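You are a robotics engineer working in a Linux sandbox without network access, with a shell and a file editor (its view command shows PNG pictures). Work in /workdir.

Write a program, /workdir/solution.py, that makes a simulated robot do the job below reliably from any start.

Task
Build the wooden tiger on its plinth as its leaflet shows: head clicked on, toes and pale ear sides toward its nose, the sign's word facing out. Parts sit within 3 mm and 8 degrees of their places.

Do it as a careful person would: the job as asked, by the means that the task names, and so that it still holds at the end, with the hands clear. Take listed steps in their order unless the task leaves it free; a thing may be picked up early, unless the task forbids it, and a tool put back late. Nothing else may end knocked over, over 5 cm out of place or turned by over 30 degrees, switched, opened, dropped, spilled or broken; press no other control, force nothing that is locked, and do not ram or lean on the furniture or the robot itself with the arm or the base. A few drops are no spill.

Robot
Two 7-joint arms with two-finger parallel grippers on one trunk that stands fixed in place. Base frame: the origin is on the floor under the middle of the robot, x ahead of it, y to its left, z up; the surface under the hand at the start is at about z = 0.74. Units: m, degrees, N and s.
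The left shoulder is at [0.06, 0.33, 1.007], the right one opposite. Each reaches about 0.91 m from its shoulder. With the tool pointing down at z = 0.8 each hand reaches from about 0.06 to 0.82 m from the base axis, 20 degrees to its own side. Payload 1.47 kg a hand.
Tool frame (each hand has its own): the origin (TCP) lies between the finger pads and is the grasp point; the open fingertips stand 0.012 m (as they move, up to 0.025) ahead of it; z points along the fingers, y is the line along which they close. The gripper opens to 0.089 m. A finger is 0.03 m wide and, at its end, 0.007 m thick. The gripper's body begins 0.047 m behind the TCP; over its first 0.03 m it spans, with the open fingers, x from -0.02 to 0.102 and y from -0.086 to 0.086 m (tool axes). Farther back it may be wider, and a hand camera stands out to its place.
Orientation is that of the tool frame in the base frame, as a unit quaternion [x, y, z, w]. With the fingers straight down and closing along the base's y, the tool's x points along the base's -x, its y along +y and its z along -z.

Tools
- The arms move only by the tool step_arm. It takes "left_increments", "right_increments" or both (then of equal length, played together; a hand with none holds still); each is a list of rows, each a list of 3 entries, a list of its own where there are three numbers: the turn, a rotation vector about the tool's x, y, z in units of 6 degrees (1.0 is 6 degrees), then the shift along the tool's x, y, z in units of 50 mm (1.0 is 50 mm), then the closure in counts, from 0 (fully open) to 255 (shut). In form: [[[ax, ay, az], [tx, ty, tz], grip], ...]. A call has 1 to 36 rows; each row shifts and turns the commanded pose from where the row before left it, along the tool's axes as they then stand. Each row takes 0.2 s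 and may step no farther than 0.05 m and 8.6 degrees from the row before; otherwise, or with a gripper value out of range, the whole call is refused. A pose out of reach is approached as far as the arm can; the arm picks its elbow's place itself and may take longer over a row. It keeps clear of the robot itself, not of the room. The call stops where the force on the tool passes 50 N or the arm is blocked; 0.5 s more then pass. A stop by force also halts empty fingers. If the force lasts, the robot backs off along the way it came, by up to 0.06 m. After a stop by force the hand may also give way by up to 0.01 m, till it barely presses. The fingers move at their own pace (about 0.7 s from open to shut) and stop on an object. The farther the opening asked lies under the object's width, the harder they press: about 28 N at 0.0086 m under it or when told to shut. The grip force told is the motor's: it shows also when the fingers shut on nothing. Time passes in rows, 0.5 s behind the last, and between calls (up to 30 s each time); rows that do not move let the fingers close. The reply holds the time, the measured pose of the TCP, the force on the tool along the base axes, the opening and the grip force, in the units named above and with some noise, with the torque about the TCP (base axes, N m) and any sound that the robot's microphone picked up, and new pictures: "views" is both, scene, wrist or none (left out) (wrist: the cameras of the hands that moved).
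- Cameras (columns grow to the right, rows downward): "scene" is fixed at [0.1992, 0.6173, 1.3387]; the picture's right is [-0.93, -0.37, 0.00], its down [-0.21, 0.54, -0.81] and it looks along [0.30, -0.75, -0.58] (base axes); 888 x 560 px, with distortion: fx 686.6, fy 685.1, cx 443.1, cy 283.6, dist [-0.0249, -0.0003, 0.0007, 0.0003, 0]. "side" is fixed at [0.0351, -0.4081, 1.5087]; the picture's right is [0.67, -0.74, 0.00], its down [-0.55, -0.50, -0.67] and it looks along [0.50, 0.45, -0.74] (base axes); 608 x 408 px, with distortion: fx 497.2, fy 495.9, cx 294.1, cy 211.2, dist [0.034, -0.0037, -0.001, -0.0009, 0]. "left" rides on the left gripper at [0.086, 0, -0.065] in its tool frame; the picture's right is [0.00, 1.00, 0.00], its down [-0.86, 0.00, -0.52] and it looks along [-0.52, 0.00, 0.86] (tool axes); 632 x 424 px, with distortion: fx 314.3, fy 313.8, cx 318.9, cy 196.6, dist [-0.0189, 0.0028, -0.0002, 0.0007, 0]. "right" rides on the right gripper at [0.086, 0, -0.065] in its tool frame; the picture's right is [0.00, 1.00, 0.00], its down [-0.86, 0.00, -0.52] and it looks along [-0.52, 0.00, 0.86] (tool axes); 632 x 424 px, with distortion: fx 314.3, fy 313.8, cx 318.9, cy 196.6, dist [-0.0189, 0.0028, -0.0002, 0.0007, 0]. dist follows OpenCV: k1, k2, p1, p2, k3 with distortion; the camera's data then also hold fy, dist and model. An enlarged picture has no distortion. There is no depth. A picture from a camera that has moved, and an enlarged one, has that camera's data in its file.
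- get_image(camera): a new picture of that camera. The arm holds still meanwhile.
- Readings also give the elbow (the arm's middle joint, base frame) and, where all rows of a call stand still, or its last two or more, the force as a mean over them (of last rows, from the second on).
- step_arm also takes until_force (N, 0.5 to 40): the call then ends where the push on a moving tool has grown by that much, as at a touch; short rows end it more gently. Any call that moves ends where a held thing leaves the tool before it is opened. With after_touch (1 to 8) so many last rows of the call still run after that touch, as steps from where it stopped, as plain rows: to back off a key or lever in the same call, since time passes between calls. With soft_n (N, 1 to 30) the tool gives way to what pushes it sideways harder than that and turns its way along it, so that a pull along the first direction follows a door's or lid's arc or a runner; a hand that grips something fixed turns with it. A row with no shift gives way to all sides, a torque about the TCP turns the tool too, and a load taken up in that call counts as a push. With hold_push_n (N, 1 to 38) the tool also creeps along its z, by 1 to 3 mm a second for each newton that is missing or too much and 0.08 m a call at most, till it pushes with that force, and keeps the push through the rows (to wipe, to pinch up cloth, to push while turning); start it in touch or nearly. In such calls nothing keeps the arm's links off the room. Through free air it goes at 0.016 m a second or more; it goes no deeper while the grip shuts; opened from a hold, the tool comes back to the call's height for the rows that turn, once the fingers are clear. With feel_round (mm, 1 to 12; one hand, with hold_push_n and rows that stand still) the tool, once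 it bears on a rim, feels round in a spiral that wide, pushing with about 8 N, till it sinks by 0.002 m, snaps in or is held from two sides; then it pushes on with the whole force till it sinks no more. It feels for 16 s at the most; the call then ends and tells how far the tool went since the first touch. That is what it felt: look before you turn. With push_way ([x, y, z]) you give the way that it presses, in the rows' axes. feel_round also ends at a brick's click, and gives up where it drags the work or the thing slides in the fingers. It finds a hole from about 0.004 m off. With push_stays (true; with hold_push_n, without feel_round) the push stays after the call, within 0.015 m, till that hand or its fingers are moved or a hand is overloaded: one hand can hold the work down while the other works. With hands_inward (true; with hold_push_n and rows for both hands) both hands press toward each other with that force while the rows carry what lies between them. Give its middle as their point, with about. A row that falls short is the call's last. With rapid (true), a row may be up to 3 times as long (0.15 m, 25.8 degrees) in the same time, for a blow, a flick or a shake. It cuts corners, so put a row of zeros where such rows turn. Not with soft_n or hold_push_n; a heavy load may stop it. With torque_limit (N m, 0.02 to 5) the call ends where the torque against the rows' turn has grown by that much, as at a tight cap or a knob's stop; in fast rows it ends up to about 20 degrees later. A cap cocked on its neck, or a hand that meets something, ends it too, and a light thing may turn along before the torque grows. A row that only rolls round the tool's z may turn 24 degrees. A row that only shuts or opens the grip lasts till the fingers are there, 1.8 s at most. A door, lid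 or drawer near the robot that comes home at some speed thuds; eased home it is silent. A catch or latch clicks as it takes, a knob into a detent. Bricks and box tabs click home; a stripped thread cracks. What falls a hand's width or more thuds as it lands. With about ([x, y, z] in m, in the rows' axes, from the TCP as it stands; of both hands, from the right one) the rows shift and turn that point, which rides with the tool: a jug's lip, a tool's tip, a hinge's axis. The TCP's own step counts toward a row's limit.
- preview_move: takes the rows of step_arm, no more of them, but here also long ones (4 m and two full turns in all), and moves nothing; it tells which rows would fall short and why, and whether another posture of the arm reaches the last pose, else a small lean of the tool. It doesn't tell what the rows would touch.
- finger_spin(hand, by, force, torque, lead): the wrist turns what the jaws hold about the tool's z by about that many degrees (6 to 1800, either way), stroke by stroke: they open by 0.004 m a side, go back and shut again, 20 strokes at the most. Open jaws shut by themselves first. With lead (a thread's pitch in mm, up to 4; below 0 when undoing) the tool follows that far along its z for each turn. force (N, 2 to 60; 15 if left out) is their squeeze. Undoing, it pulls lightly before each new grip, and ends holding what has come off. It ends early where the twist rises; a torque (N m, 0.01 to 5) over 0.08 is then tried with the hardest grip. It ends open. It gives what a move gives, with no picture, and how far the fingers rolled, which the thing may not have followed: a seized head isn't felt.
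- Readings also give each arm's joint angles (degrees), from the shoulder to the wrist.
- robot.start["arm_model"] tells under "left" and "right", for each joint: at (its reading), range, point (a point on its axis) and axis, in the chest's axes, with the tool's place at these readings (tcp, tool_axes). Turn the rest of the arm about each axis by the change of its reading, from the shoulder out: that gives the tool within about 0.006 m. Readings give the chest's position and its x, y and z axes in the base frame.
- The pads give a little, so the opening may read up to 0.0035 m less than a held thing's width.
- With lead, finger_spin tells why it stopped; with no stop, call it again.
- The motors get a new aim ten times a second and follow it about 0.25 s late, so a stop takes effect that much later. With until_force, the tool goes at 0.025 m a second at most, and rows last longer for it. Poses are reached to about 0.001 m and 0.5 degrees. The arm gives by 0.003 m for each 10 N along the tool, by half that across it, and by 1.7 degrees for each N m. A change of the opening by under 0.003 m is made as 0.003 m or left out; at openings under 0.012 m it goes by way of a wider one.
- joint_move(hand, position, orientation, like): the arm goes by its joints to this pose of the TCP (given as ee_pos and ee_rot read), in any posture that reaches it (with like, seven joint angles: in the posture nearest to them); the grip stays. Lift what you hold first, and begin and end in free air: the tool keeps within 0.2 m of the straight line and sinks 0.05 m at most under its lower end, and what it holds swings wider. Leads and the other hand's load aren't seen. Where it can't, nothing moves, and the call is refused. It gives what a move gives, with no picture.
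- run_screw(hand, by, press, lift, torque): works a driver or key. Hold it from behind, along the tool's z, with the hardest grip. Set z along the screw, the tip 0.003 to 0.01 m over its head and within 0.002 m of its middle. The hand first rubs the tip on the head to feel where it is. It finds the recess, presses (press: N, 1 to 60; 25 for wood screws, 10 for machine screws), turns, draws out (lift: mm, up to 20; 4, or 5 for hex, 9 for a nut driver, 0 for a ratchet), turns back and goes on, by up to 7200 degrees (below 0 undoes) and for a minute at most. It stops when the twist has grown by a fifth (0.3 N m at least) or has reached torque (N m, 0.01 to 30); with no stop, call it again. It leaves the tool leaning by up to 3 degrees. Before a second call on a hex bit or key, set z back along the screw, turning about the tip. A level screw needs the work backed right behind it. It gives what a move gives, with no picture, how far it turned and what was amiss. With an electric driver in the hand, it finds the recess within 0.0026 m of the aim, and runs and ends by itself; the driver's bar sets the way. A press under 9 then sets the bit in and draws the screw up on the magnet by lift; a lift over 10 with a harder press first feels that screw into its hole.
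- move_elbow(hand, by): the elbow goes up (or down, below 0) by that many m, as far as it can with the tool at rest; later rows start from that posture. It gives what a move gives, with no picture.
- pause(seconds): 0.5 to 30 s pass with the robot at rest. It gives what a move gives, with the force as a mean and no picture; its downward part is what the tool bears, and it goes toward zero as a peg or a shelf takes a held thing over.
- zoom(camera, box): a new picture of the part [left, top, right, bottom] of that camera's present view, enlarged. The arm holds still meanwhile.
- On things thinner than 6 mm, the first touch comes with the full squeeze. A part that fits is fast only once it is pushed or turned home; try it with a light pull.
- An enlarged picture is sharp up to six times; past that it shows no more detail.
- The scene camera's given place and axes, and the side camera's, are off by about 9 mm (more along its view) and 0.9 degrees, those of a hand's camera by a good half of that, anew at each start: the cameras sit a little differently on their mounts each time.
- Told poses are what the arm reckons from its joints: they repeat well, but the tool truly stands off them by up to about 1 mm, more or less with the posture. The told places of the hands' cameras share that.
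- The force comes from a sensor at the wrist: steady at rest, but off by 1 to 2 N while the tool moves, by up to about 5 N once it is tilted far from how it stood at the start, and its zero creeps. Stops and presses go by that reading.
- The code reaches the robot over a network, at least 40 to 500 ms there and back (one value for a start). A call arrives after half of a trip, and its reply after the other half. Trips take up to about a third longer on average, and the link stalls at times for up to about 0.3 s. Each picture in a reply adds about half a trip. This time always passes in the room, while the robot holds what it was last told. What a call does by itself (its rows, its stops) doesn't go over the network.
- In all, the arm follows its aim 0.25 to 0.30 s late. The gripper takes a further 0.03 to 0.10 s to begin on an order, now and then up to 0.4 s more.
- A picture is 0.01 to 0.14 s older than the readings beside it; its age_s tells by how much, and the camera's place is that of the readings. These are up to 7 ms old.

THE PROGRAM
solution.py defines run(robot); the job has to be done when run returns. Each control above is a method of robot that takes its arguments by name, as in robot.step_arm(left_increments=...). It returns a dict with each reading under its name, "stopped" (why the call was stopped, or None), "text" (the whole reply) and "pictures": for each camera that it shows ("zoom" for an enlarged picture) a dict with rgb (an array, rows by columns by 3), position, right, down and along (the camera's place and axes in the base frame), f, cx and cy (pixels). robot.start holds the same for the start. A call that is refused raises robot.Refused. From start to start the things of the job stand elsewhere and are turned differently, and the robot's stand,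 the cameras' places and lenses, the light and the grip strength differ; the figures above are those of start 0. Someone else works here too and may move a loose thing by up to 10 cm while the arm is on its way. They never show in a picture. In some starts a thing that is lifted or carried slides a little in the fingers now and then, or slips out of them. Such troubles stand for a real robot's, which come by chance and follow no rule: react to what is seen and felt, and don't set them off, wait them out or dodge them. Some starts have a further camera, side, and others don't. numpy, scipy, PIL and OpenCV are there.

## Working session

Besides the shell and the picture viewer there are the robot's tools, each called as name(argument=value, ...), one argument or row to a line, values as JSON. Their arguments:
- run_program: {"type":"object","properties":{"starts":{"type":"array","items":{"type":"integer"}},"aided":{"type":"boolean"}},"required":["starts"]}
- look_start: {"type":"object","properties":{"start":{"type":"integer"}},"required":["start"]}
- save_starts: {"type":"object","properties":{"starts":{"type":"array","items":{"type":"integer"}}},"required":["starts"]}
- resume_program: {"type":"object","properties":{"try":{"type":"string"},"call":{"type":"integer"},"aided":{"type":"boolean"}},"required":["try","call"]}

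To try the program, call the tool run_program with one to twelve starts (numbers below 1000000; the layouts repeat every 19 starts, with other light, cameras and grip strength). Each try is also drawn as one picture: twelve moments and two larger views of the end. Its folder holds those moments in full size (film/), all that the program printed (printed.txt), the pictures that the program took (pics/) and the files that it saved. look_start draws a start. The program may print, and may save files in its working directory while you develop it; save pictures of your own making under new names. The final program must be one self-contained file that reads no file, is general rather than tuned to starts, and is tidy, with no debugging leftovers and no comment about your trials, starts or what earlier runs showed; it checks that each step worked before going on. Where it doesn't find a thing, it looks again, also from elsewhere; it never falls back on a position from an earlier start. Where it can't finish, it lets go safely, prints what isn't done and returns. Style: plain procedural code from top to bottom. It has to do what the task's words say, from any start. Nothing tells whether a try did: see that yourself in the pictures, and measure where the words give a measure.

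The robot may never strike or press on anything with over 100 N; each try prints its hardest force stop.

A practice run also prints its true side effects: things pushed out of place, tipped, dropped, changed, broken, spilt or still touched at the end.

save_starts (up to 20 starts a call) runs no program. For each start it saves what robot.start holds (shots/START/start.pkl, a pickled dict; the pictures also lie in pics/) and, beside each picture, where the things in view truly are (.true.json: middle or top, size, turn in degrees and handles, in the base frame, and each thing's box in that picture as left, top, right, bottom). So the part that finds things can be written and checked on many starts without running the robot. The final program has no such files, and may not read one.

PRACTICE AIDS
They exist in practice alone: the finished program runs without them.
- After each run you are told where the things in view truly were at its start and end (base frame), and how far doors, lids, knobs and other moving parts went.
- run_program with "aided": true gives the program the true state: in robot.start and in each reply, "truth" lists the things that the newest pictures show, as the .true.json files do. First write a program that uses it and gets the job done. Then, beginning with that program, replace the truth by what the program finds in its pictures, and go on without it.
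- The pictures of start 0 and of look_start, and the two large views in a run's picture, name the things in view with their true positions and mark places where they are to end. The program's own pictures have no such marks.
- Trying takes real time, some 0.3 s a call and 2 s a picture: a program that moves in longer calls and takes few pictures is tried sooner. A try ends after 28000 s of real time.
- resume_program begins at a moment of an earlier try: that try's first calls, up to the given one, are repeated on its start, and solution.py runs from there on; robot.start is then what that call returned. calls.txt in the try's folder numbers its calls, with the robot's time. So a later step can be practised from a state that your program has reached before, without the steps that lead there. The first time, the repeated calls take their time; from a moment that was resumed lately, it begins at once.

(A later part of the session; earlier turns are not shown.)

```bash
cd /workdir; cat dev/p1_shapes.py dev/p2_hand.py dev/p3_fit.py
```

```text
# ---------------------------------------------------------------- shapes
# A part is a list of coloured convex solids, given in mm. Its origin lies under
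# its middle, z points up and the finished tiger looks along -x.

def solid(points, colour, mark=False):
    """A convex solid. The rim of a mark shows even against the same colour."""
    points = np.asarray(points, float) / 1000
    planes = np.unique(ConvexHull(points).equations.round(7), axis=0)
    return {"points": points, "planes": planes, "colour": colour, "mark": mark}


def box(xs, ys, zs, radius=0.0):
    """Corner points of a box, whose edges may be rounded."""
    if not radius:
        return grid(xs, ys, zs)
    octant = np.array([unit(v) for v in grid(range(5), range(5), range(5)) if v.sum() == 4])
    core = grid(*[(low + radius, high - radius) for low, high in (xs, ys, zs)])
    signs = grid(*[(-1, 1)] * 3)
    return (core[:, None] + radius * signs[:, None] * octant).reshape(-1, 3)


def ring(radius, centre, axes=np.eye(3)):
    angles = np.linspace(0, 2 * np.pi, 24, endpoint=False)
    return radius * np.c_[np.cos(angles), np.sin(angles), 0 * angles] @ axes.T + centre


def turned(profile, x=0.0):
    """Stacked cones from rows of (height, radius, colour up to the next row)."""
    return [solid(np.r_[ring(r0, [x, 0, z0]), ring(r1, [x, 0, z1])], colour)
            for (z0, r0, colour), (z1, r1, _) in zip(profile, profile[1:])]


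def spot(outline, normal, colour):
    """A flat mark on a face: paint, a face's own rim, or the mouth of a hole."""
    lift = np.asarray(normal) * 0.04
    return solid(np.r_[outline + lift, outline - lift], colour, mark=True)


def patch(x, y, z, length, width, colour):
    return spot(grid((x - length / 2, x + length / 2), (y - width / 2, y + width / 2), [z]), Z, colour)


def tenon(length, width, height, colour):
    """A square peg with a chamfered lower end."""
    x, y = length / 2, width / 2
    points = np.r_[grid((-x, x), (-y, y), (1, height)), grid((1 - x, x - 1), (1 - y, y - 1), [0])]
    return solid(points, colour)


def dowel(x, radius, foot, top):
    return turned([(foot, radius, "wood"), (top - 1.5, radius, "wood"), (top, radius - 1.5, None)], x)


def plinth_shape():
    top = grid((-99.5, 99.5), (-57, 57), [21])
    solids = [solid(np.r_[box((-100, 100), (-57.5, 57.5), (0, 20.5)), top], "green"),
              patch(0, 0, 20.98, 199.5, 114.5, "green"), patch(0, -40.5, 21, 71.2, 6.8, "pocket")]
    return solids + [patch(x, y, 21, 37.1, 25.1, "pocket") for x in (-56.2, 40) for y in (-2.1, 32)]


def stand_shape():
    solids = [solid(box((-80, 80), (-47.5, 47.5), (0, 16)), "wood"), patch(0, 0, 15.98, 159, 94, "wood")]
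    holes = [(0, -28, 71, 7), (-55, 25.3, 7, 11), (-5, 25.3, 7, 11), (45, 25.3, 8.6, 8.6)]
    return solids + [patch(x, y, 16, length, width, "hole") for x, y, length, width in holes]


def leg_shape(profile):
    paw = [tenon(36, 24, 3.9, "white"), solid(box((-18, 18), (-12, 12), (2.5, 14), 3), "white")]
    toes = [solid(box((-18.1, -10), (y - 0.5, y + 0.5), (6, 14.1)), "black") for y in (-4, 4)]
    top = spot(ring(profile[-1][1], [6, 0, 58]), Z, "orange")
    return paw + toes + turned(profile, 6) + dowel(6, 4, 58, 69) + [top]


def body_shape():
    solids = [solid(box((-70, 70), (-28, 28), (0, 52), 8.8), "orange"), patch(54.3, 0, 52.02, 8.8, 8.6, "hole")]
    solids += [spot(ring(4.5, centre), Z, "hole") for centre in grid((-48, 48), (-17, 17), [0])]
    for x, low in zip(range(-28, 57, 14), itertools.cycle((18, 26))):
        solids.append(patch(x, 0, 52, 5.45, 38, "black"))
        solids += [spot(np.r_[grid((x - 2.1, x + 2.1), [y], [43]), grid((x - 0.6, x + 0.6), [y], [low])], Y, "black")
                   for y in (-28, 28)]
    return solids + dowel(-48, 5, 52, 79)


def ruff_shape():
    solids = turned([(0, 19.9, "white"), (4, 24.4, "white"), (10.8, 24.4, "white"), (14.8, 19.9, None)])
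    crown = solid(np.r_[ring(24.45, [0, 0, 10.8]), ring(19.95, [0, 0, 14.82])], "white", mark=True)
    return solids + [crown, spot(ring(6.5, [0, 0, 14.84]), Z, "bore")]


def head_shape():
    solids = [solid(box((-25, 25), (-28, 28), (0, 46), 7.7), "orange"),
              solid(box((-38.9, -18), (-15, 15), (4.1, 21.8), 5.7), "white"),
              solid(box((-40, -35), (-5.3, 5.3), (16.7, 22.8), 1.5), "black"),
              spot(ring(5.6, [0, 0, 0]), Z, "hole")]
    for side in (-1, 1):
        solids += [patch(4, 15.5 * side, 46, 6.85, 10.85, "hole"),
                   spot(ring(6, [-25, 11.8 * side, 28.6], about(Y, 90)), X, "white"),
                   spot(ring(3.3, [-25.05, 11.8 * side, 28.6], about(Y, 90)), X, "black")]
    return solids


def ear_shape():
    disc = [ring(11.3, [x, 0, 22.6], about(Y, 90)) for x in (-3.87, 3.87)] + [grid((-3.87, 3.87), (-7, 7), [11])]
    pale = spot(ring(7.55, [-3.87, 0, 23.1], about(Y, 90)), X, "white")
    return [tenon(6, 10, 11, "wood"), solid(np.concatenate(disc), "black"), pale]


def tail_shape():
    root = turned([(12, 7.95, "orange"), (15.2, 7.95, "orange"), (18.4, 6, "orange"), (22, 6, "black"),
                   (25, 6, "orange"), (30, 6, "black"), (33, 6, None)])
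    path = [(0, 33, 0), (0, 33.9, 9), (4.06, 46.1, 30), (13.35, 56.5, 38), (20, 67.2, 18), (20, 76, 0)]
    rings = [ring(6, [x, 0, z], about(Y, tilt)) for x, z, tilt in path]
    bend = [solid(np.r_[a, b], "orange") for a, b in zip(rings, rings[1:])]
    tip = turned([(76, 6, "black"), (82.6, 6, "black"), (86.6, 3.75, None)], 20)
    return [tenon(8, 8, 12, "wood")] + root + bend + tip


def sign_shape():
    word = spot(grid((-31.1, 31.1), [-3], (14.3, 32.2)), Y, "white")
    faces = [spot(grid((-34.8, 34.8), [y], (1, 33.8)), Y, "wood") for y in (-2.98, 2.98)]
    return [tenon(70, 6, 34, "wood"), word, patch(0, 0, 34, 69.5, 5.5, "wood")] + faces


SHAPES = {
    "plinth": plinth_shape(),
    "stand": stand_shape(),
    "front leg": leg_shape([(14, 9.4, "orange"), (39.8, 9.9, "black"), (42.6, 9.95, "orange"), (58, 10.9, None)]),
    "hind leg": leg_shape([(14, 9.5, "orange"), (26, 9.4, "orange"), (36, 12.4, "black"), (38.9, 13.35, "orange"),
                           (43, 13.75, "black"), (45.9, 13.9, "orange"), (50, 14, "black"),
                           (52.9, 13.85, "orange"), (58, 12.07, None)]),
    "body": body_shape(),
    "ruff": ruff_shape(),
    "head": head_shape(),
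    "ear": ear_shape(),
    "tail": tail_shape(),
    "sign": sign_shape(),
}
# The leaflet's steps: the part, what it goes onto, its place there (mm) and how far it sinks in (mm).
STEPS = [
    ("front leg", "plinth", (-56.2, 32, 14), 7),
    ("front leg", "plinth", (-56.2, -2.1, 14), 7),
    ("hind leg", "plinth", (40, 32, 14), 7),
    ("hind leg", "plinth", (40, -2.1, 14), 7),
    ("body", "plinth", (-2.1, 15, 72), 11),
    ("ruff", "body", (-48, 0, 52), 27),
    ("head", "body", (-48, 0, 66.8), 12.2),
    ("ear", "head", (4, 15.5, 36), 10),
    ("ear", "head", (4, -15.5, 36), 10),
    ("tail", "body", (54.3, 0, 40), 12),
    ("sign", "plinth", (0, -40.5, 14), 7),
]
LEGS, BODY, RUFF, HEAD = range(4), 4, 5, 6


def corners(solids):
    return np.concatenate([body["points"] for body in solids])


@functools.cache
def bounds(kind):
    points = corners(SHAPES[kind])
    return np.array([points.min(0), points.max(0)])


def size_of(kind):
    return np.linalg.norm(np.diff(bounds(kind), axis=0))


def middle_of(kind, T):
    return apply(T, bounds(kind).mean(0))


@functools.cache
def twins(kind):
    """The turns, starting with none, after which a part looks much the same."""
    if kind.endswith("leg"):
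        return [nudged(np.eye(4), np.r_[0 * Z, angle * Z], 0.006 * X) for angle in np.radians(range(0, 360, 30))]
    axes = {"head": [], "tail": [], "ruff": [X], "sign": [Z, X, Y], "body": [Z, X, Y]}.get(kind, [Z])
    centre = 0.026 * Z if kind == "body" else bounds(kind).mean(0) * Z
    return [nudged(np.eye(4), np.r_[0 * Z, np.pi * axis], centre) for axis in [0 * Z] + axes]


def distance_to(solids, points):
    """Distance of points from a shape, negative inside, and a little short near its corners."""
    return np.min([(points @ body["planes"][:, :3].T + body["planes"][:, 3]).max(1) for body in solids], 0)


def lattice(solids, step, margin=0.0):
    """Evenly spaced points that fill the box round a shape."""
    points = corners(solids)
    low, high = points.min(0) - margin, points.max(0) + margin
    return grid(*[np.linspace(a, b, int(np.ceil((b - a) / step)) + 1) for a, b in zip(low, high)])


def skin(solids, step=0.003):
    """Points that cover a shape's surface, in random order."""
    found = []
    for body in solids:
        if not body["mark"]:
            points = lattice([body], step)
            heights = points @ body["planes"][:, :3].T + body["planes"][:, 3]
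            height, normal = heights.max(1), body["planes"][heights.argmax(1), :3]
            found.append((points - height[:, None] * normal)[np.abs(height) < step / 2])
    return np.random.default_rng(0).permutation(np.concatenate(found))


SKINS = {kind: skin(solids) for kind, solids in SHAPES.items()}


def fingertip(gap):
    """How far the fingertips stand ahead of the TCP at this opening."""
    return np.sqrt(0.055 ** 2 - (gap / 2 - 0.0089) ** 2) - 0.030


def pad_shape(gap):
    """The two fingers' plates and their rubber faces, in the tool frame."""
    solids = []
    for width, inner, outer, short in ((15.5, 2, 7, 0), (15, 0, 2, 0.8)):
        tip, angles = fingertip(gap) * 1000 - short, np.radians([0, 30, 60, 90])
        rim = np.r_[[[width, tip - 40]], np.c_[width - 3 + 3 * np.cos(angles), tip - 3 + 3 * np.sin(angles)]]
        points = np.array([(x * side, gap * 500 + y, z) for x, z in rim for side in (-1, 1) for y in (inner, outer)])
        solids += [solid(points * (1, side, 1), "black") for side in (-1, 1)]
    return solids


@functools.lru_cache(64)
def finger_shape(gap):
    """Both fingers with their links, in the tool frame."""
    tip, half = fingertip(gap) * 1000, gap * 500
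    angle = np.arcsin((half - 8.9) / 55)
    elbow_y, elbow_z = 35 + 52 * np.sin(angle + 0.5), -82 + 52 * np.cos(angle + 0.5)
    pad = np.r_[grid((-15.5, 15.5), (half, half + 7), (tip - 42, tip - 2)),
                grid((-13.5, 13.5), (half, half + 7), [tip])]
    back = grid((-8.5, 8.5), (half + 7, half + 13.5), (tip - 42, tip - 8))
    link = np.r_[grid((-14, 14), (half + 2, half + 18), (tip - 52, tip - 41)),
                 grid((-8, 8), [elbow_y + 3], (elbow_z - 6, elbow_z + 9)), grid((-14, 14), (12, 45), [-75])]
    return [solid(points * (1, side, 1), "black") for points in (pad, back, link) for side in (-1, 1)]


# The gripper's body and flange, the box on its back, and the camera on its stalk.
PALM = [solid(points, "black") for points in (
    np.r_[box((-22, 22), (-49, 49), [-46]), box((-29, 29), (-51, 51), [-70]), ring(39, [0, 0, -145])],
    np.r_[ring(39, [0, 0, -145]), ring(40, [0, 0, -200])],
    box((-56, -25), (-16, 16), (-114, -78)),
    box((-11, 11), (-11, 11), (-23, 1)) @ about(Y, -31).T + (86, 0, -65),
    box((-5, 5), (-5, 5), (-80, 0)) @ about(Y, 58).T + (90, 0, -80),
)]
CAMERA = pose((0.086, 0, -0.065), about(Y, -31.1) @ about(Z, 90))
OPEN = 0.0889


# ---------------------------------------------------------------- fitting shapes to pictures

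# Redness, greenness and darkness that each colour has against the bare table.
TINTS = {"orange": (1, 0, 0), "wood": (0.5, 0, 0), "green": (-0.2, 1, 0), "white": (0, 0, -0.2),
         "black": (0, 0, 1), "hole": (0.6, 0, 1), "pocket": (-0.2, 1, 0), "bore": (0, 0, 0), None: (0, 0, 0)}


def camera_of(view):
    """The camera's pose in the base frame."""
    return view["tool"] @ state["camera"][view["hand"]]


def project(view, points):
    local = apply(inverse(camera_of(view)), points)
    depth = np.maximum(local[..., 2], 1e-3)
    return local[..., :2] / depth[..., None] * view["f"] + view["centre"], depth


def rays(view, pixels):
    """Directions through pixels, scaled to unit depth."""
    flat = (np.asarray(pixels, float) - view["centre"]) / view["f"]
    return np.c_[flat, np.ones(len(flat))] @ camera_of(view)[:3, :3].T


def in_picture(view, pixels, margin=0):
    return ((pixels >= margin) & (pixels <= view["size"] - 1 - margin)).all(-1)


def first_hits(view, pixels, placed):
    """For each pixel the index and depth of the nearest of the (solid, pose) pairs, or -1."""
    origin, directions = camera_of(view)[:3, 3], rays(view, pixels)
    index, depth = np.full(len(pixels), -1), np.full(len(pixels), np.inf)
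    for k, (body, T) in enumerate(placed):
        outline = project(view, apply(T, body["points"]))[0]
        near = np.flatnonzero(((pixels >= outline.min(0)) & (pixels <= outline.max(0))).all(1))
        if not len(near):
            continue
        normals = body["planes"][:, :3] @ T[:3, :3].T
        outside = normals @ (origin - T[:3, 3]) + body["planes"][:, 3]
        slope = directions[near] @ normals.T
        cross = -outside / np.where(np.abs(slope) < 1e-12, 1e-12, slope)
        enter = np.where(slope < 0, cross, 0).max(1)
        leave = np.where(slope >= 0, cross, np.inf).min(1)
        hit = (enter < leave) & (enter < depth[near])
        index[near[hit]], depth[near[hit]] = k, enter[hit]
    return index, depth


def outline_samples(view, solids, T, others, count):
    """Visible points on a shape's edges: place, outward direction in the picture, change of tint."""
    loops = []
    for body in solids:
        points = apply(T, body["points"])
        pixels = project(view, points)[0]
        order = cv2.convexHull(pixels.astype(np.float32), returnPoints=False)[:, 0]
        order = np.r_[order, order[0]]
        steps = np.diff(pixels[order], axis=0)
        loops.append((points[order], steps, np.r_[0, np.cumsum(np.linalg.norm(steps, axis=1))]))
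    spacing = max(2.5, sum(course[-1] for _, _, course in loops) / count)
    places, outward, owner = [], [], []
    for k, (points, steps, course) in enumerate(loops):
        along = np.arange(spacing / 2, course[-1], spacing)
        side = np.searchsorted(course, along) - 1
        length = np.diff(course)[side, None]
        places.append(points[side] + (along - course[side])[:, None] / length * (points[side + 1] - points[side]))
        outward.append(steps[side][:, ::-1] * (1, -1) / length)
        owner.append(np.full(len(along), k))
    places, outward, owner = np.concatenate(places), np.concatenate(outward), np.concatenate(owner)
    pixels, depth = project(view, places)
    placed = [(body, T) for body in solids] + others
    colours = np.array([body["colour"] for body, _ in placed] + [None])
    marks = np.array([body["mark"] for body, _ in placed] + [False])
    hits, hit_depth = first_hits(view, np.r_[pixels - outward, pixels + 2 * outward], placed)
    inner, outer = np.split(hits, 2)
    behind = hit_depth[len(pixels):] - depth
    keep = in_picture(view, pixels, 4) & (inner == owner) & (behind > -0.002)
    keep &= (colours[outer] != colours[owner]) | marks[owner] | (outer >= len(solids)) | (behind > 0.008)
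    tints = np.array([TINTS[colour] for colour in colours], float)
    return places[keep], outward[keep], (tints[owner] - tints[outer])[keep]


def edge_strength(view, pixels, outward, tint, half):
    """How much each step along the outward lines looks like the expected edge."""
    steps = np.arange(-half - 3, half + 4, dtype=float)
    lines = pixels[:, None] + steps[:, None] * outward[:, None]
    across = outward[:, None, ::-1] * (1, -1)
    colour = sum(cv2.remap(view["smooth"], (lines + side * across).astype(np.float32), None, cv2.INTER_LINEAR,
                           borderMode=cv2.BORDER_REPLICATE) for side in (-1.5, 0, 1.5)) / 3
    light = colour.sum(2) + 30
    red, green, blue = np.moveaxis(colour, 2, 0)
    tints = np.stack([(red - green) / light * 4, (2 * green - red - blue) / light * 2, -np.log(light)], 2)
    change = tints[:, :-6] - tints[:, 6:]
    size = np.linalg.norm(tint, axis=1, keepdims=True)
    agree = np.einsum("nkc,nc->nk", change, tint / np.maximum(size, 1e-6))
    gate = np.where(size > 0.25, np.clip(0.25 + agree * 5, 0.05, 1), 0.8)
    slope = np.linalg.norm(colour[:, 4:-2] - colour[:, 2:-4], axis=2)
    return slope, gate * slope / np.sqrt(light[:, 3:-3]) / 1.5


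def edge_offsets(view, solids, T, others, reach, count=900):
    """Where the picture's edges lie against a shape's, within reach (m) of them.

    Gives the points, the way in which each was measured, its offset (m) and its weight.
    """
    places, outward, tint = outline_samples(view, solids, T, others, count)
    if len(places) < 3:
        return np.zeros((0, 3)), np.zeros((0, 3)), np.zeros(0), np.zeros(0)
    pixels, depth = project(view, places)
    window = max(reach * view["f"] / np.median(depth), 2.0)
    half = int(np.ceil(window)) + 1
    slope, strength = edge_strength(view, pixels, outward, tint, half)
    steps = np.arange(1 - half, half)
    peak = (slope[:, 1:-1] >= slope[:, :-2]) & (slope[:, 1:-1] > slope[:, 2:])
    strength = np.minimum(strength[:, 1:-1], 3) * peak
    best = (strength * np.exp(-1.5 * (steps / window) ** 2)).argmax(1)
    rows = np.arange(len(best))
    before, top, after = (slope[rows, best + k] for k in range(3))
    offset = steps[best] + np.clip(0.5 * (after - before) / np.maximum(2 * top - before - after, 1e-6), -0.5, 0.5)
    weight = np.clip((strength[rows, best] - 0.15) / 0.6, 0, 1)
    axes = camera_of(view)[:3, :3]
    flat = (pixels - view["centre"]) / view["f"]
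    ways = np.c_[outward, -(outward * flat).sum(1)] @ axes.T
    return places, ways, offset * depth / view["f"], weight


def reaches(first):
    """Shrinking search distances for a fit."""
    return [max(first * 0.65 ** k, 0.0006) for k in range(3 + int(np.log(first / 0.0006) / np.log(1 / 0.65)))]


def solve(slopes, offsets, weights, scale, stiffness, pull):
    """Robust least squares with a Gaussian prior."""
    step = np.zeros(slopes.shape[1])
    for widen in (4, 2, 1, 1, 1):
        robust = weights / (1 + ((offsets - slopes @ step) / (scale * widen)) ** 2) ** 2 / scale ** 2
        step = np.linalg.solve(slopes.T @ (slopes * robust[:, None]) + stiffness,
                               slopes.T @ (robust * offsets) + stiffness @ pull)
    return step


def prior(shift, degrees, axes=np.eye(3)):
    """Stiffness of a pose that is known to within these amounts along and about the given axes."""
    sigma = np.r_[np.broadcast_to(shift, 3), np.radians(np.broadcast_to(degrees, 3))]
    both = np.kron(np.eye(2), axes)
    return both @ np.diag(sigma ** -2.0) @ both.T


def fit(solids, sightings, start, stiffness, reach):
    """Refine a pose on the pictures' edges.

    A sighting is (view, frame, others): the pose is sought in that frame, and the
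    (solid, pose) pairs of others may hide it.
    """
    middle = corners(solids).mean(0)
    T = start
    for window in reaches(reach):
        centre = apply(T, middle)
        rows = []
        for view, frame, others in sightings:
            places, ways, offset, weight = edge_offsets(view, solids, frame @ T, others, window)
            places, ways = apply(inverse(frame), places), ways @ frame[:3, :3]
            rows.append((np.c_[ways, np.cross(places - centre, ways)], offset, weight * 40 / max(len(weight), 100)))
        pull = np.r_[apply(start, middle) - centre, turn_vector(start[:3, :3] @ T[:3, :3].T)]
        T = nudged(T, solve(*map(np.concatenate, zip(*rows)), window / 2, stiffness, pull), centre)
    return T


def support(view, solids, T, others):
    """The share of a shape's visible edges that a picture bears out, and their length in steps."""
    _, _, offset, weight = edge_offsets(view, solids, T, others, 0.0006, np.inf)
    pixel = project(view, T[:3, 3])[1] / view["f"]
    found = (np.abs(offset) < 0.0003 + 0.6 * pixel) * np.minimum(2 * weight, 1)
    return found.sum() / max(len(found), 40), len(found)
```

```bash
cd /workdir; cat dev/p6_find.py dev/p6_search.py
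```

```text
# ---------------------------------------------------------------- finding the parts

MAIN_COLOUR = {"plinth": "green", "stand": "wood", "ruff": "white"}
# Where the stand holds things upright.
STAND_PLACES = [("sign", (0, -0.028, 0.004)), ("ear", (-0.055, 0.0253, 0.006)), ("ear", (-0.005, 0.0253, 0.006)),
                ("tail", (0.045, 0.0253, 0.004))]
BASES = ("plinth", "stand")
SEARCH_ORDER = (("body",), ("head",), ("front leg", "hind leg"), ("tail",), ("ruff",))
# Where the left hand looks over the table from: position, yaw and pitch. The right one mirrors it.
SURVEY = (((0.36, 0.10, 1.07), -165, 12), ((0.54, 0.12, 1.09), -15, 10),
          ((0.53, 0.34, 1.09), 50, 10), ((0.35, 0.34, 1.07), 130, 10))
CELL = 0.004
AREA = np.array([(0.10, -0.50), (0.86, 0.60)])


def ground(view, pixels):
    """Where the rays through pixels meet the table's plane."""
    origin, directions = camera_of(view)[:3, 3], rays(view, pixels)
    return origin + directions * ((state["table"] - origin[2]) / np.minimum(directions[:, 2:], -1e-6))


def colour_masks(view):
    """The pixels of each colour, judged against the table's, and those that the fingers leave free."""
    if "masks" not in view:
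        free = ~covering(view, hand_in(view), 4)
        pixels = grid(*[range(0, size, 6) for size in view["size"]]).astype(int)
        colours = view["smooth"][pixels[:, 1], pixels[:, 0]] + 4
        weights = free[pixels[:, 1], pixels[:, 0]] * (colours.max(1) < 1.4 * colours.min(1))
        weights = weights * np.exp(-((ground(view, pixels)[:, :2] - (0.45, 0)) ** 2 / (0.02, 0.12)).sum(1)) + 1e-9
        plain = np.array([np.quantile(channel, 0.5, weights=weights, method="inverted_cdf") for channel in colours.T])
        red, green, blue = np.moveaxis(np.log((view["smooth"] + 4) / plain), 2, 0)
        warmth, light = red - green, (red + green + blue) / 3
        bare = (np.abs(warmth) < 0.07) & (np.abs(green - blue) < 0.14) & (light > -0.55) & (light < 0.22)
        view["masks"] = {
            "orange": ndimage.binary_closing(warmth > 0.3, iterations=3),
            "green": warmth < -0.14,
            "wood": (warmth > 0.09) & (warmth < 0.3) & (light > -0.5),
            "white": (np.abs(warmth) < 0.09) & (light > 0.25),
            "coloured": ndimage.binary_dilation(np.maximum(red, green) - blue > 0.22, iterations=5),
            "plain": bare,
            "bare": ndimage.binary_erosion(bare | ~free, iterations=4, border_value=1),
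            "free": free,
        }
    return view["masks"]


def pixels_of(view, points):
    """Rows and columns of points in a picture, and which of them it shows."""
    pixels, depth = project(view, points)
    seen = in_picture(view, pixels) & (depth > 0.02)
    columns, rows = np.where(seen[:, None], pixels, 0).round().astype(int).T
    return rows, columns, seen & colour_masks(view)["free"][rows, columns]


def cell_centres(heights):
    return grid(*[np.arange(low, high, CELL) for low, high in AREA.T], state["table"] + np.array(heights))


def agreement(views, masks, top):
    """For each cell over the table, up to a height, how well the pictures agree that it lies in their masks."""
    layers = []
    for height in np.arange(CELL / 2, top, CELL):
        points, votes, count = cell_centres([height]), 0, 0
        for view, mask in zip(views, masks):
            rows, columns, seen = pixels_of(view, points)
            votes, count = votes + (seen & mask[rows, columns]), count + seen
        layers.append(np.float32(votes / np.maximum(count, 2)) ** 2)
    return np.stack(layers, 1).reshape(len(np.arange(*AREA[:, 0], CELL)), -1, len(layers))


def colour_volumes(views):
    return {colour: agreement(views, [colour_masks(view)[colour] for view in views], 0.076)
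            for colour in ("orange", "green", "wood", "white")}


def cells_of(points):
    return np.floor((points - np.r_[AREA[0] - CELL / 2, state["table"]]) / CELL).astype(int)


@functools.cache
def rest_poses(kind):
    """The ways in which a part can lie firmly on a table."""
    core = lattice(SHAPES[kind], 0.003)
    middle = core[distance_to(SHAPES[kind], core) < 0].mean(0)
    points, rests = corners(SHAPES[kind]) - middle, []
    tipped = ring(np.sin(0.15), [0, 0, -np.cos(0.15)])
    for *down, offset in sorted(ConvexHull(points).equations.tolist(), key=lambda plane: -plane[3]):
        if all(T[2, :3] @ down > -0.9 for T in rests):
            R = Rotation.align_vectors([-Z], [down])[0].as_matrix()
            if (points @ R.T @ tipped.T).max(0).min() > -offset:
                rests.append(pose(-offset * Z - R @ middle, R))
    return rests


def usual_poses(kind):
    """The ways in which a part comes: upright, but for the tail, which lies on either side."""
    return [T for T in rest_poses(kind) if (abs(T[2, 1]) > 0.9 if kind == "tail" else T[2, 2] > 0.99)]


@functools.cache
def filling(kind):
    """Points that fill a part and a little more."""
    points = lattice(SHAPES[kind], 0.003, 0.006)
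    return points[distance_to(SHAPES[kind], points) < 0.005]


@functools.cache
def probes(kind):
    """Points in a part's main colour, and points close round it."""
    solids = [body for body in SHAPES[kind] if not body["mark"]]
    coloured = [body for body in solids if body["colour"] == MAIN_COLOUR.get(kind, "orange")]
    points, rng = lattice(solids, 0.003, 0.012), np.random.default_rng(0)
    inside, around = distance_to(coloured, points) < -0.0005, np.abs(distance_to(solids, points) - 0.008) < 0.003
    return rng.choice(points[inside], 100), rng.choice(points[around], 160)


def matches(kind, volume, rest):
    """(score, pose) pairs at which a part fills its colour's cells, with few of them close round it."""
    inside, around = probes(kind)
    layer = cells_of(apply(rest, inside).mean(0) + state["table"] * Z)[2]
    spots, found = np.argwhere(volume[:, :, layer] > 0.3), []
    for yaw in range(0, 360, 10):
        T = pose(np.r_[AREA[0], state["table"]], about(Z, yaw)) @ rest
        cells = cells_of(apply(T, np.r_[inside, around]))
        weights = np.repeat([1 / len(inside), -1 / len(around)], [len(inside), len(around)]) * (cells[:, 2] >= 0)
        x, y = (np.clip(spots[:, k, None] + cells[:, k], 0, volume.shape[k] - 1) for k in (0, 1))
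        scores = volume[x, y, np.clip(cells[:, 2], 0, volume.shape[2] - 1)] @ weights
        while len(scores) and scores.max() > 0.25:
            best = spots[scores.argmax()]
            found.append((scores.max(), shifted(T, np.r_[best * CELL, 0])))
            scores = scores * (np.linalg.norm(spots - best, axis=1) * CELL > 0.03)
    return found


def cells_of_parts(shape):
    """Mask of the cells that the known parts fill."""
    filled = np.zeros(shape, bool)
    for part in located():
        cells = cells_of(apply(part["pose"], filling(part["kind"])))
        filled[tuple(np.clip(cells, 0, np.array(shape) - 1).T)] = True
    return filled


def likely_places(kinds, volumes):
    """Places where one of these parts may be, the best first, each a list of (score, kind, pose)."""
    found = []
    for kind in kinds:
        volume = volumes[MAIN_COLOUR.get(kind, "orange")]
        volume = volume * ~cells_of_parts(volume.shape)
        found += [(score, kind, T) for rest in usual_poses(kind) for score, T in matches(kind, volume, rest)]
    places = []
    for score, kind, T in sorted(found, key=lambda item: -item[0]):
        near = [place for place in places if np.linalg.norm(middle_of(kind, T) - middle_of(*place[0][1:])) < 0.03]
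        if not near:
            places.append([(score, kind, T)])
        elif score > 0.6 * near[0][0][0] and all(kind != known or apart(T, U)[1] > 15 for _, known, U in near[0]):
            near[0].append((score, kind, T))
    return places


def map_clutter(views):
    """Note the table's top, and points on what else stands about: coloured things, and leaflets that lean away."""
    axes = [np.arange(0.1, 1.0, 0.01), np.arange(-0.65, 0.65, 0.01), state["table"] + np.arange(0, 0.28, 0.01)]
    points, shape = grid(*axes), [len(axis) for axis in axes]
    known = [(body, part["pose"]) for part in located() for body in SHAPES[part["kind"]]]
    clear, coloured, count = np.zeros((3, *shape), int)
    for view in views:
        rows, columns, seen = (values.reshape(shape) for values in pixels_of(view, points))
        masks, explained = colour_masks(view), covering(view, known, 9)
        clear += seen & (masks["bare"] | explained)[rows, columns]
        coloured += seen & (masks["coloured"] & ~explained)[rows, columns]
        count += seen
    patches = ndimage.label(ndimage.binary_opening((clear >= np.maximum(0.7 * count, 2))[:, :, 0], iterations=2))[0]
    table = patches == np.bincount(patches[patches > 0], minlength=1).argmax()
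    inland = ndimage.binary_erosion(ndimage.binary_fill_holes(table), iterations=6)
    state["bare"] = points.reshape(*shape, 3)[inland, 0]
    hidden = np.maximum.accumulate(table, 0) & (clear[:, :, 0] == 0)
    leaflets = ndimage.binary_dilation(ndimage.binary_opening(hidden, np.ones((8, 14))), iterations=4, mask=hidden)
    leaflets = ndimage.binary_closing(leaflets, np.ones((1, 15)))
    taken = (coloured >= np.maximum(0.8 * count, 2)) & (clear == 0)
    taken[ndimage.binary_dilation(leaflets, iterations=2)] = False
    taken = ndimage.binary_propagation(taken & (np.arange(shape[2]) == 0), np.ones((3, 3, 3)), taken)
    for k in range(shape[2]):
        taken[k // 2:, :, k] |= leaflets[:shape[0] - k // 2]
    state["clutter"] = points[(taken & ~ndimage.binary_erosion(taken)).ravel()]


def survey(variant):
    """Whole pictures of the table from both hands. Each variant looks from other places."""
    views = []
    for hand in HANDS:
        park(other(hand))
        if not state["load"][hand]:
            set_fingers(hand, OPEN)
        side = side_of(hand)
        for (x, y, z), yaw, pitch in SURVEY:
            place = (x, y * side * (1 + 0.12 * variant) + 0.04, z + 0.02 * variant)
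            G = pose(place, downward((yaw + 30 * variant) * side, pitch))
            if posture(hand, G) is not None:
                travel(hand, G)
                views.append(snap(hand))
    return views


def part_called(kind):
    return next(part for part in state["parts"] if part["kind"] == kind)


def missing(kinds=tuple(SHAPES)):
    held = [load["part"] for load in state["load"].values() if load]
    return [part for part in state["parts"] if part["kind"] in kinds and part["pose"] is None
            and part["step"] is None and not any(part is load for load in held)]


def set_pose(part, T):
    """Note where a part is. What is built on the plinth moves with it."""
    if part["kind"] == "plinth":
        for piece in state["parts"]:
            if piece["step"] is not None:
                piece["pose"] = None if T is None else T @ piece["seat"]
    elif part["step"] is not None and T is not None:
        part["seat"] = inverse(part_called("plinth")["pose"]) @ T
    part["pose"] = T


def taken_up(kind, T):
    """Whether a part at this pose would fill much the same space as a known one."""
    for part in located():
        inside = distance_to(SHAPES[part["kind"]], apply(inverse(part["pose"]) @ T, SKINS[kind][::10])) < 0.001
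        if inside.mean() > (0.55 if part["kind"] in BASES else 0.3):
            return True
    return False


def best_fit(guesses, view):
    """The kind, pose and support that come of the (kind, pose) guess that a picture bears out best."""
    for reach in (0.005, 0.003):
        fits = [(kind, *refit(kind, T, [view], reach)) for kind, T in guesses]
        guesses = [found[:2] for found in sorted(fits, key=lambda found: -merit(found[1:]))[:6]]
    fits = [(kind, *best_twin(kind, T, view)) for kind, T in dict(guesses[::-1]).items()]
    return max(fits, key=lambda found: merit(found[1:]))[:3]


def identify(guesses):
    """Look closely at one place, and note the part that one of the (kind, pose) guesses finds there."""
    guesses = [(kind, T) for kind, T in guesses if missing([kind]) and not taken_up(kind, T)]
    view = look_at(*guesses[0]) if guesses else None
    if view is not None:
        kind, T, share = best_fit(guesses[:80], view)
        if share > GOOD_FIT:
            set_pose(missing([kind])[0], T)


def find_standing(groups, volumes):
    """Find missing parts that stand on the table as they came. The kinds in a group look alike from afar."""
    for kinds in groups:
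        if missing(kinds):
            for place in likely_places(kinds, volumes)[:len(missing(kinds)) + 2]:
                identify([(kind, T) for _, kind, T in place])


def find_in_stand():
    stand = part_called("stand")["pose"]
    for kind, place in STAND_PLACES if stand is not None else ():
        yaws = range(0, 360, 90 if kind == "tail" else 180)
        identify([(kind, stand @ pose(place, about(Z, yaw))) for yaw in yaws])


def set_up_cameras(views):
    """Learn from the plinth how the cameras sit on the hands. Tells whether all pictures then agree."""
    for hand in HANDS:
        place_camera(hand, [view for view in views if view["hand"] == hand])
    places = likely_places(["plinth"], colour_volumes(views))
    if not places:
        return False
    merits = []
    for _, _, T in places[0]:
        good = sorted(views, key=lambda view: -shown(view, "plinth", T) / project(view, T[:3, 3])[1])[:3]
        merits.append(np.mean([refit("plinth", T, [view], 0.015, sink=0.005)[1] for view in good]))
    if max(merits) < GOOD_FIT:
        return False
    plinth = part_called("plinth")
    plinth["pose"] = places[0][np.argmax(merits)][2]
    calibrate(views, [plinth], 0.02)
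    shares = [support(view, SHAPES["plinth"], plinth["pose"], fingers_in(view))[0]
              for view in views if shown(view, "plinth", plinth["pose"]) > 0.6]
    if not shares or np.mean(shares) < GOOD_FIT:
        plinth["pose"] = None
    return plinth["pose"] is not None


# ---------------------------------------------------------------- finding a part that has fallen

BINS = 12  # directions into which edges are sorted


@functools.cache
def silhouettes(kind):
    """A part's edges as seen from all sides: its axes, places (m) and normals as complex numbers, and length."""
    view = {"hand": "left", "tool": inverse(state["camera"]["left"]), "f": 60 / size_of(kind),
            "centre": np.full(2, 500), "size": np.full(2, 1000)}
    found = []
    for k in range(200):
        R = turn(X * np.arccos(0.995 - k / 100)) @ about(Z, 137.5 * k)
        T = pose(SIGHT * Z - R @ bounds(kind).mean(0), R)
        places, normals, _ = outline_samples(view, SHAPES[kind], T, [], np.inf)
        some = np.linspace(0, len(places) - 1, 64).astype(int)
        flat = places[:, :2] @ (1, 1j) * SIGHT / places[:, 2]
        found.append((R, flat[some], normals[some] @ (1, 1j), len(places)))
    return found


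def edge_maps(view, frame, cell, half, known):
    """For each direction, how near each cell of a plane lies to a picture's edge that no known part explains."""
    steps = np.arange(-3 * half, 3 * half + 1) * cell / 3
    pixels = project(view, apply(frame, grid(steps, steps, [0])[:, [1, 0, 2]]))[0].reshape(len(steps), -1, 2)
    drawn = np.zeros(view["size"][::-1], np.uint8)
    for solids, T in known:
        placed = [(body, U) for others, U in known if others is not solids for body in others]
        places = outline_samples(view, solids, T, placed, np.inf)[0]
        for pixel, depth in zip(*project(view, places)):
            cv2.circle(drawn, pixel.round().astype(int).tolist(), int(0.001 * view["f"] / depth) + 1, 1, -1)
    new = in_picture(view, pixels, 3) & (cv2.remap(drawn, pixels.astype(np.float32), None, cv2.INTER_NEAREST) == 0)
    colour = cv2.GaussianBlur(cv2.remap(view["smooth"], pixels.astype(np.float32), None, cv2.INTER_LINEAR), (0, 0), 0.8)
    slopes = cv2.Sobel(colour, -1, 1, 0) + 1j * cv2.Sobel(colour, -1, 0, 1)
    double = (slopes ** 2).sum(2)
    strength = new * np.clip((np.sqrt(np.abs(double) / (colour.sum(2) + 30)) - 0.7) / 1.5, 0, 1)
    maps, disc = [], cv2.getStructuringElement(cv2.MORPH_ELLIPSE, (9, 9))
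    for k in range(BINS):
        aligned = np.clip((np.cos(np.angle(double) - 2 * np.pi * k / BINS) - 0.6) / 0.3, 0, 1)
        spread = cv2.dilate((strength * aligned).astype(np.float32), disc)
        maps.append(cv2.GaussianBlur(spread, (0, 0), 2)[::3, ::3])
    return (np.array(maps) * 255).astype(np.uint8)


def rough_poses(kind, view, centre, radius, count=60):
    """Poses, turned in any way and within radius of a point, at which a part's edges match a picture's."""
    right, _, _, origin = camera_of(view)[:3].T
    frame = pose(centre, Rotation.align_vectors([centre - origin, right], [Z, X], [np.inf, 1])[0].as_matrix())
    cell = max(size_of(kind) / 60, 0.0008)
    own, span = int(0.55 * size_of(kind) / cell), int(radius / cell)
    known = [(SHAPES[part["kind"]], part["pose"]) for part in located() if shown(view, part["kind"], part["pose"]) > 0]
    maps = edge_maps(view, frame, cell, own + span, known + [(finger_shape(view["opening"]), view["tool"])])
    windows = np.lib.stride_tricks.sliding_window_view(maps, (2 * span + 1, 2 * span + 1), (1, 2))
    found = []
    for (R, places, normals, length), roll in itertools.product(silhouettes(kind), np.radians(range(0, 360, 9))):
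        cells = places * np.exp(1j * roll) / cell + own * (1 + 1j)
        bins = np.round((np.angle(normals) + roll) / np.pi * BINS).astype(int) % BINS
        scores = windows[bins, cells.imag.round().astype(int), cells.real.round().astype(int)].sum(0, np.uint16)
        row, column = np.unravel_index(scores.argmax(), scores.shape)
        found.append(((scores.max() / 255 / len(bins) - 0.35) * np.sqrt(length), row - span, column - span, R, roll))
    poses = []
    for _, row, column, R, roll in sorted(found, key=lambda match: -match[0]):
        middle = apply(frame, (column * cell, row * cell, 0))
        axes = turn(np.cross(frame[:3, 2], unit(middle - origin))) @ frame[:3, :3] @ turn(roll * Z) @ R
        T = pose(middle - axes @ bounds(kind).mean(0), axes)
        if all(np.greater(apart(T, U, bounds(kind).mean(0)), (0.006, 20)).any() for U in poses):
            poses.append(T)
        if len(poses) == count:
            break
    return poses


def free_fit(kind, T, views, reach):
    """Fit a part that may lie in any way. Gives its pose, the pictures' support and the length of its edges.

    Each picture is judged after a small fit of its own, as they disagree by the arm's error.
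    """
    solids, others = SHAPES[kind], neighbours(kind, T)
    sightings = [(view, np.eye(4), hand_in(view) + others) for view in views]
    T = fit(solids, sightings, T, prior(2 * reach, 12), reach)
    own = [fit(solids, [sighting], T, prior(0.001, 0.5), 0.001) if len(views) > 1 else T for sighting in sightings]
    shares, lengths = np.transpose([support(view, solids, U, hidden) for (view, _, hidden), U in zip(sightings, own)])
    scales = [project(view, middle_of(kind, T))[1] / view["f"] / 0.0003 for view in views]
    points = apply(T, SKINS[kind][:200])
    sunk = points[:, 2] < state["table"] - 0.002
    for body, place in others:
        sunk |= distance_to([body], apply(inverse(place), points)) < -0.002
    return T, shares.mean() - min(0.1, 2 * sunk.mean()), lengths @ np.sqrt(scales)


def guess_poses(kind, view, centre, radius):
    """The poses near a point that suit one picture best, each also nearer to the camera and farther from it."""
    reach = max(0.003, size_of(kind) / 25)
    fits = [free_fit(kind, T, [view], reach) for T in rough_poses(kind, view, centre, radius) if not taken_up(kind, T)]
    return [shifted(T, unit(sight_line(view, middle_of(kind, T))) * depth)
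            for T, _, _ in sorted(fits, key=merit, reverse=True)[:10] for depth in (-0.008, 0, 0.008)]


def best_free_fit(kind, guesses, views):
    """The best fit that comes of some guessed poses, or of their twins."""
    for reach, kept, turns in ((0.004, 3, twins(kind)), (0.003, 4, [np.eye(4)]), (0.0015, 0, [])):
        fits = sorted((free_fit(kind, T, views, reach) for T in guesses), key=merit, reverse=True)
        guesses = [T @ twin for T, _, _ in fits[:kept] for twin in turns]
    return fits[0]


def lies_firm(kind, T):
    """Whether a part at this pose lies on the table or on a known part, and not in one."""
    gap = outline_of(kind, T)[:, 2].min() - state["table"]
    return gap > -0.004 and clearance(SHAPES[kind], T, obstacles()) < 0.005 and not taken_up(kind, T)


def search_round(centre, radius):
    """Look for the missing parts, lying in any way, within a radius of a point. Tells whether one was there."""
    kinds = sorted({part["kind"] for part in missing()} - set(BASES), key=size_of, reverse=True)
    first = kinds and look_at("ruff", pose(centre), radius=radius + size_of(kinds[0]) / 2)
    found = []
    for kind in kinds if first else ():
        height = max(centre[2], state["table"] + size_of(kind) / 5)
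        guesses = guess_poses(kind, first, np.r_[centre[:2], height], radius)
        if guesses and (fitted := best_free_fit(kind, guesses, [first]))[1] > 0.55:
            found.append((kind, fitted, guesses))
    for kind, (T, share, _), guesses in sorted(found, key=lambda item: -merit(item[1])):
        second = look_at(kind, T, radius=size_of(kind) / 2 + 0.01, unlike=first)
        if second:
            guesses += [T] + guess_poses(kind, second, middle_of(kind, T), 0.015)
            T, share, _ = best_free_fit(kind, guesses, [first, second])
        if share > (0.62 if second else 0.85) and lies_firm(kind, T):
            set_pose(missing([kind])[0], T)
            return True
    return False


def strange_volume(views):
    """For each cell over the table, how well the pictures agree on something unknown there."""
    known, strange = [(body, part["pose"]) for part in located() for body in SHAPES[part["kind"]]], []
    for view in views:
        masks = colour_masks(view)
        usual = masks["plain"].copy()
        for colour in {body["colour"] for body, _ in known} - {"pocket"}:
            expected = masks[colour] if colour in ("green", "wood", "orange") else True
            usual |= expected & covering(view, [pair for pair in known if pair[0]["colour"] == colour], 2)
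        strange.append(~usual)
    return ndimage.gaussian_filter(agreement(views, strange, 0.21), 1.0)


def new_things(views):
    """The (centre, radius) of each thing that has turned up on the table or the tiger, the clearest first."""
    volume = strange_volume(views) - ndimage.maximum_filter(state["background"], 3)
    volume *= ndimage.maximum_filter(cells_of_parts(volume.shape), 9) | (np.arange(volume.shape[2]) * CELL < 0.05)
    beyond = cKDTree(state["bare"]).query(cell_centres([0]))[0] > 0.09
    volume[beyond.reshape(volume.shape[:2])] = 0
    labels, count = ndimage.label(volume > 0.2)
    things = []
    for label in range(1, count + 1):
        cells = np.argwhere(labels == label)
        weights = volume[tuple(cells.T)] ** 2
        middle = weights @ cells / weights.sum()
        radius = min(0.015 + CELL * np.linalg.norm(cells - middle, axis=1).max(), 0.07)
        things.append((weights.max(), np.r_[AREA[0], state["table"] + CELL / 2] + middle * CELL, radius))
    return [thing[1:] for thing in sorted(things, key=lambda thing: -thing[0])]


def find_fallen(views, volumes):
    """Find missing parts where something new or their colour shows, or else on the stand or the plinth."""
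    places = new_things(views)[:len(missing()) + 3]
    places[1:1] = [(middle_of(kind, T), 0.035) for kinds in SEARCH_ORDER if missing(kinds)
                   for (_, kind, T), *_ in likely_places(kinds, volumes)[:1]]
    places += [(apply(part["pose"], (x, 0, 0.022)), 0.06) for part in located()[::-1] if part["kind"] in BASES
               for x in (-0.045, 0.045)]
    for centre, radius in places:
        while search_round(centre, radius):
            pass
```

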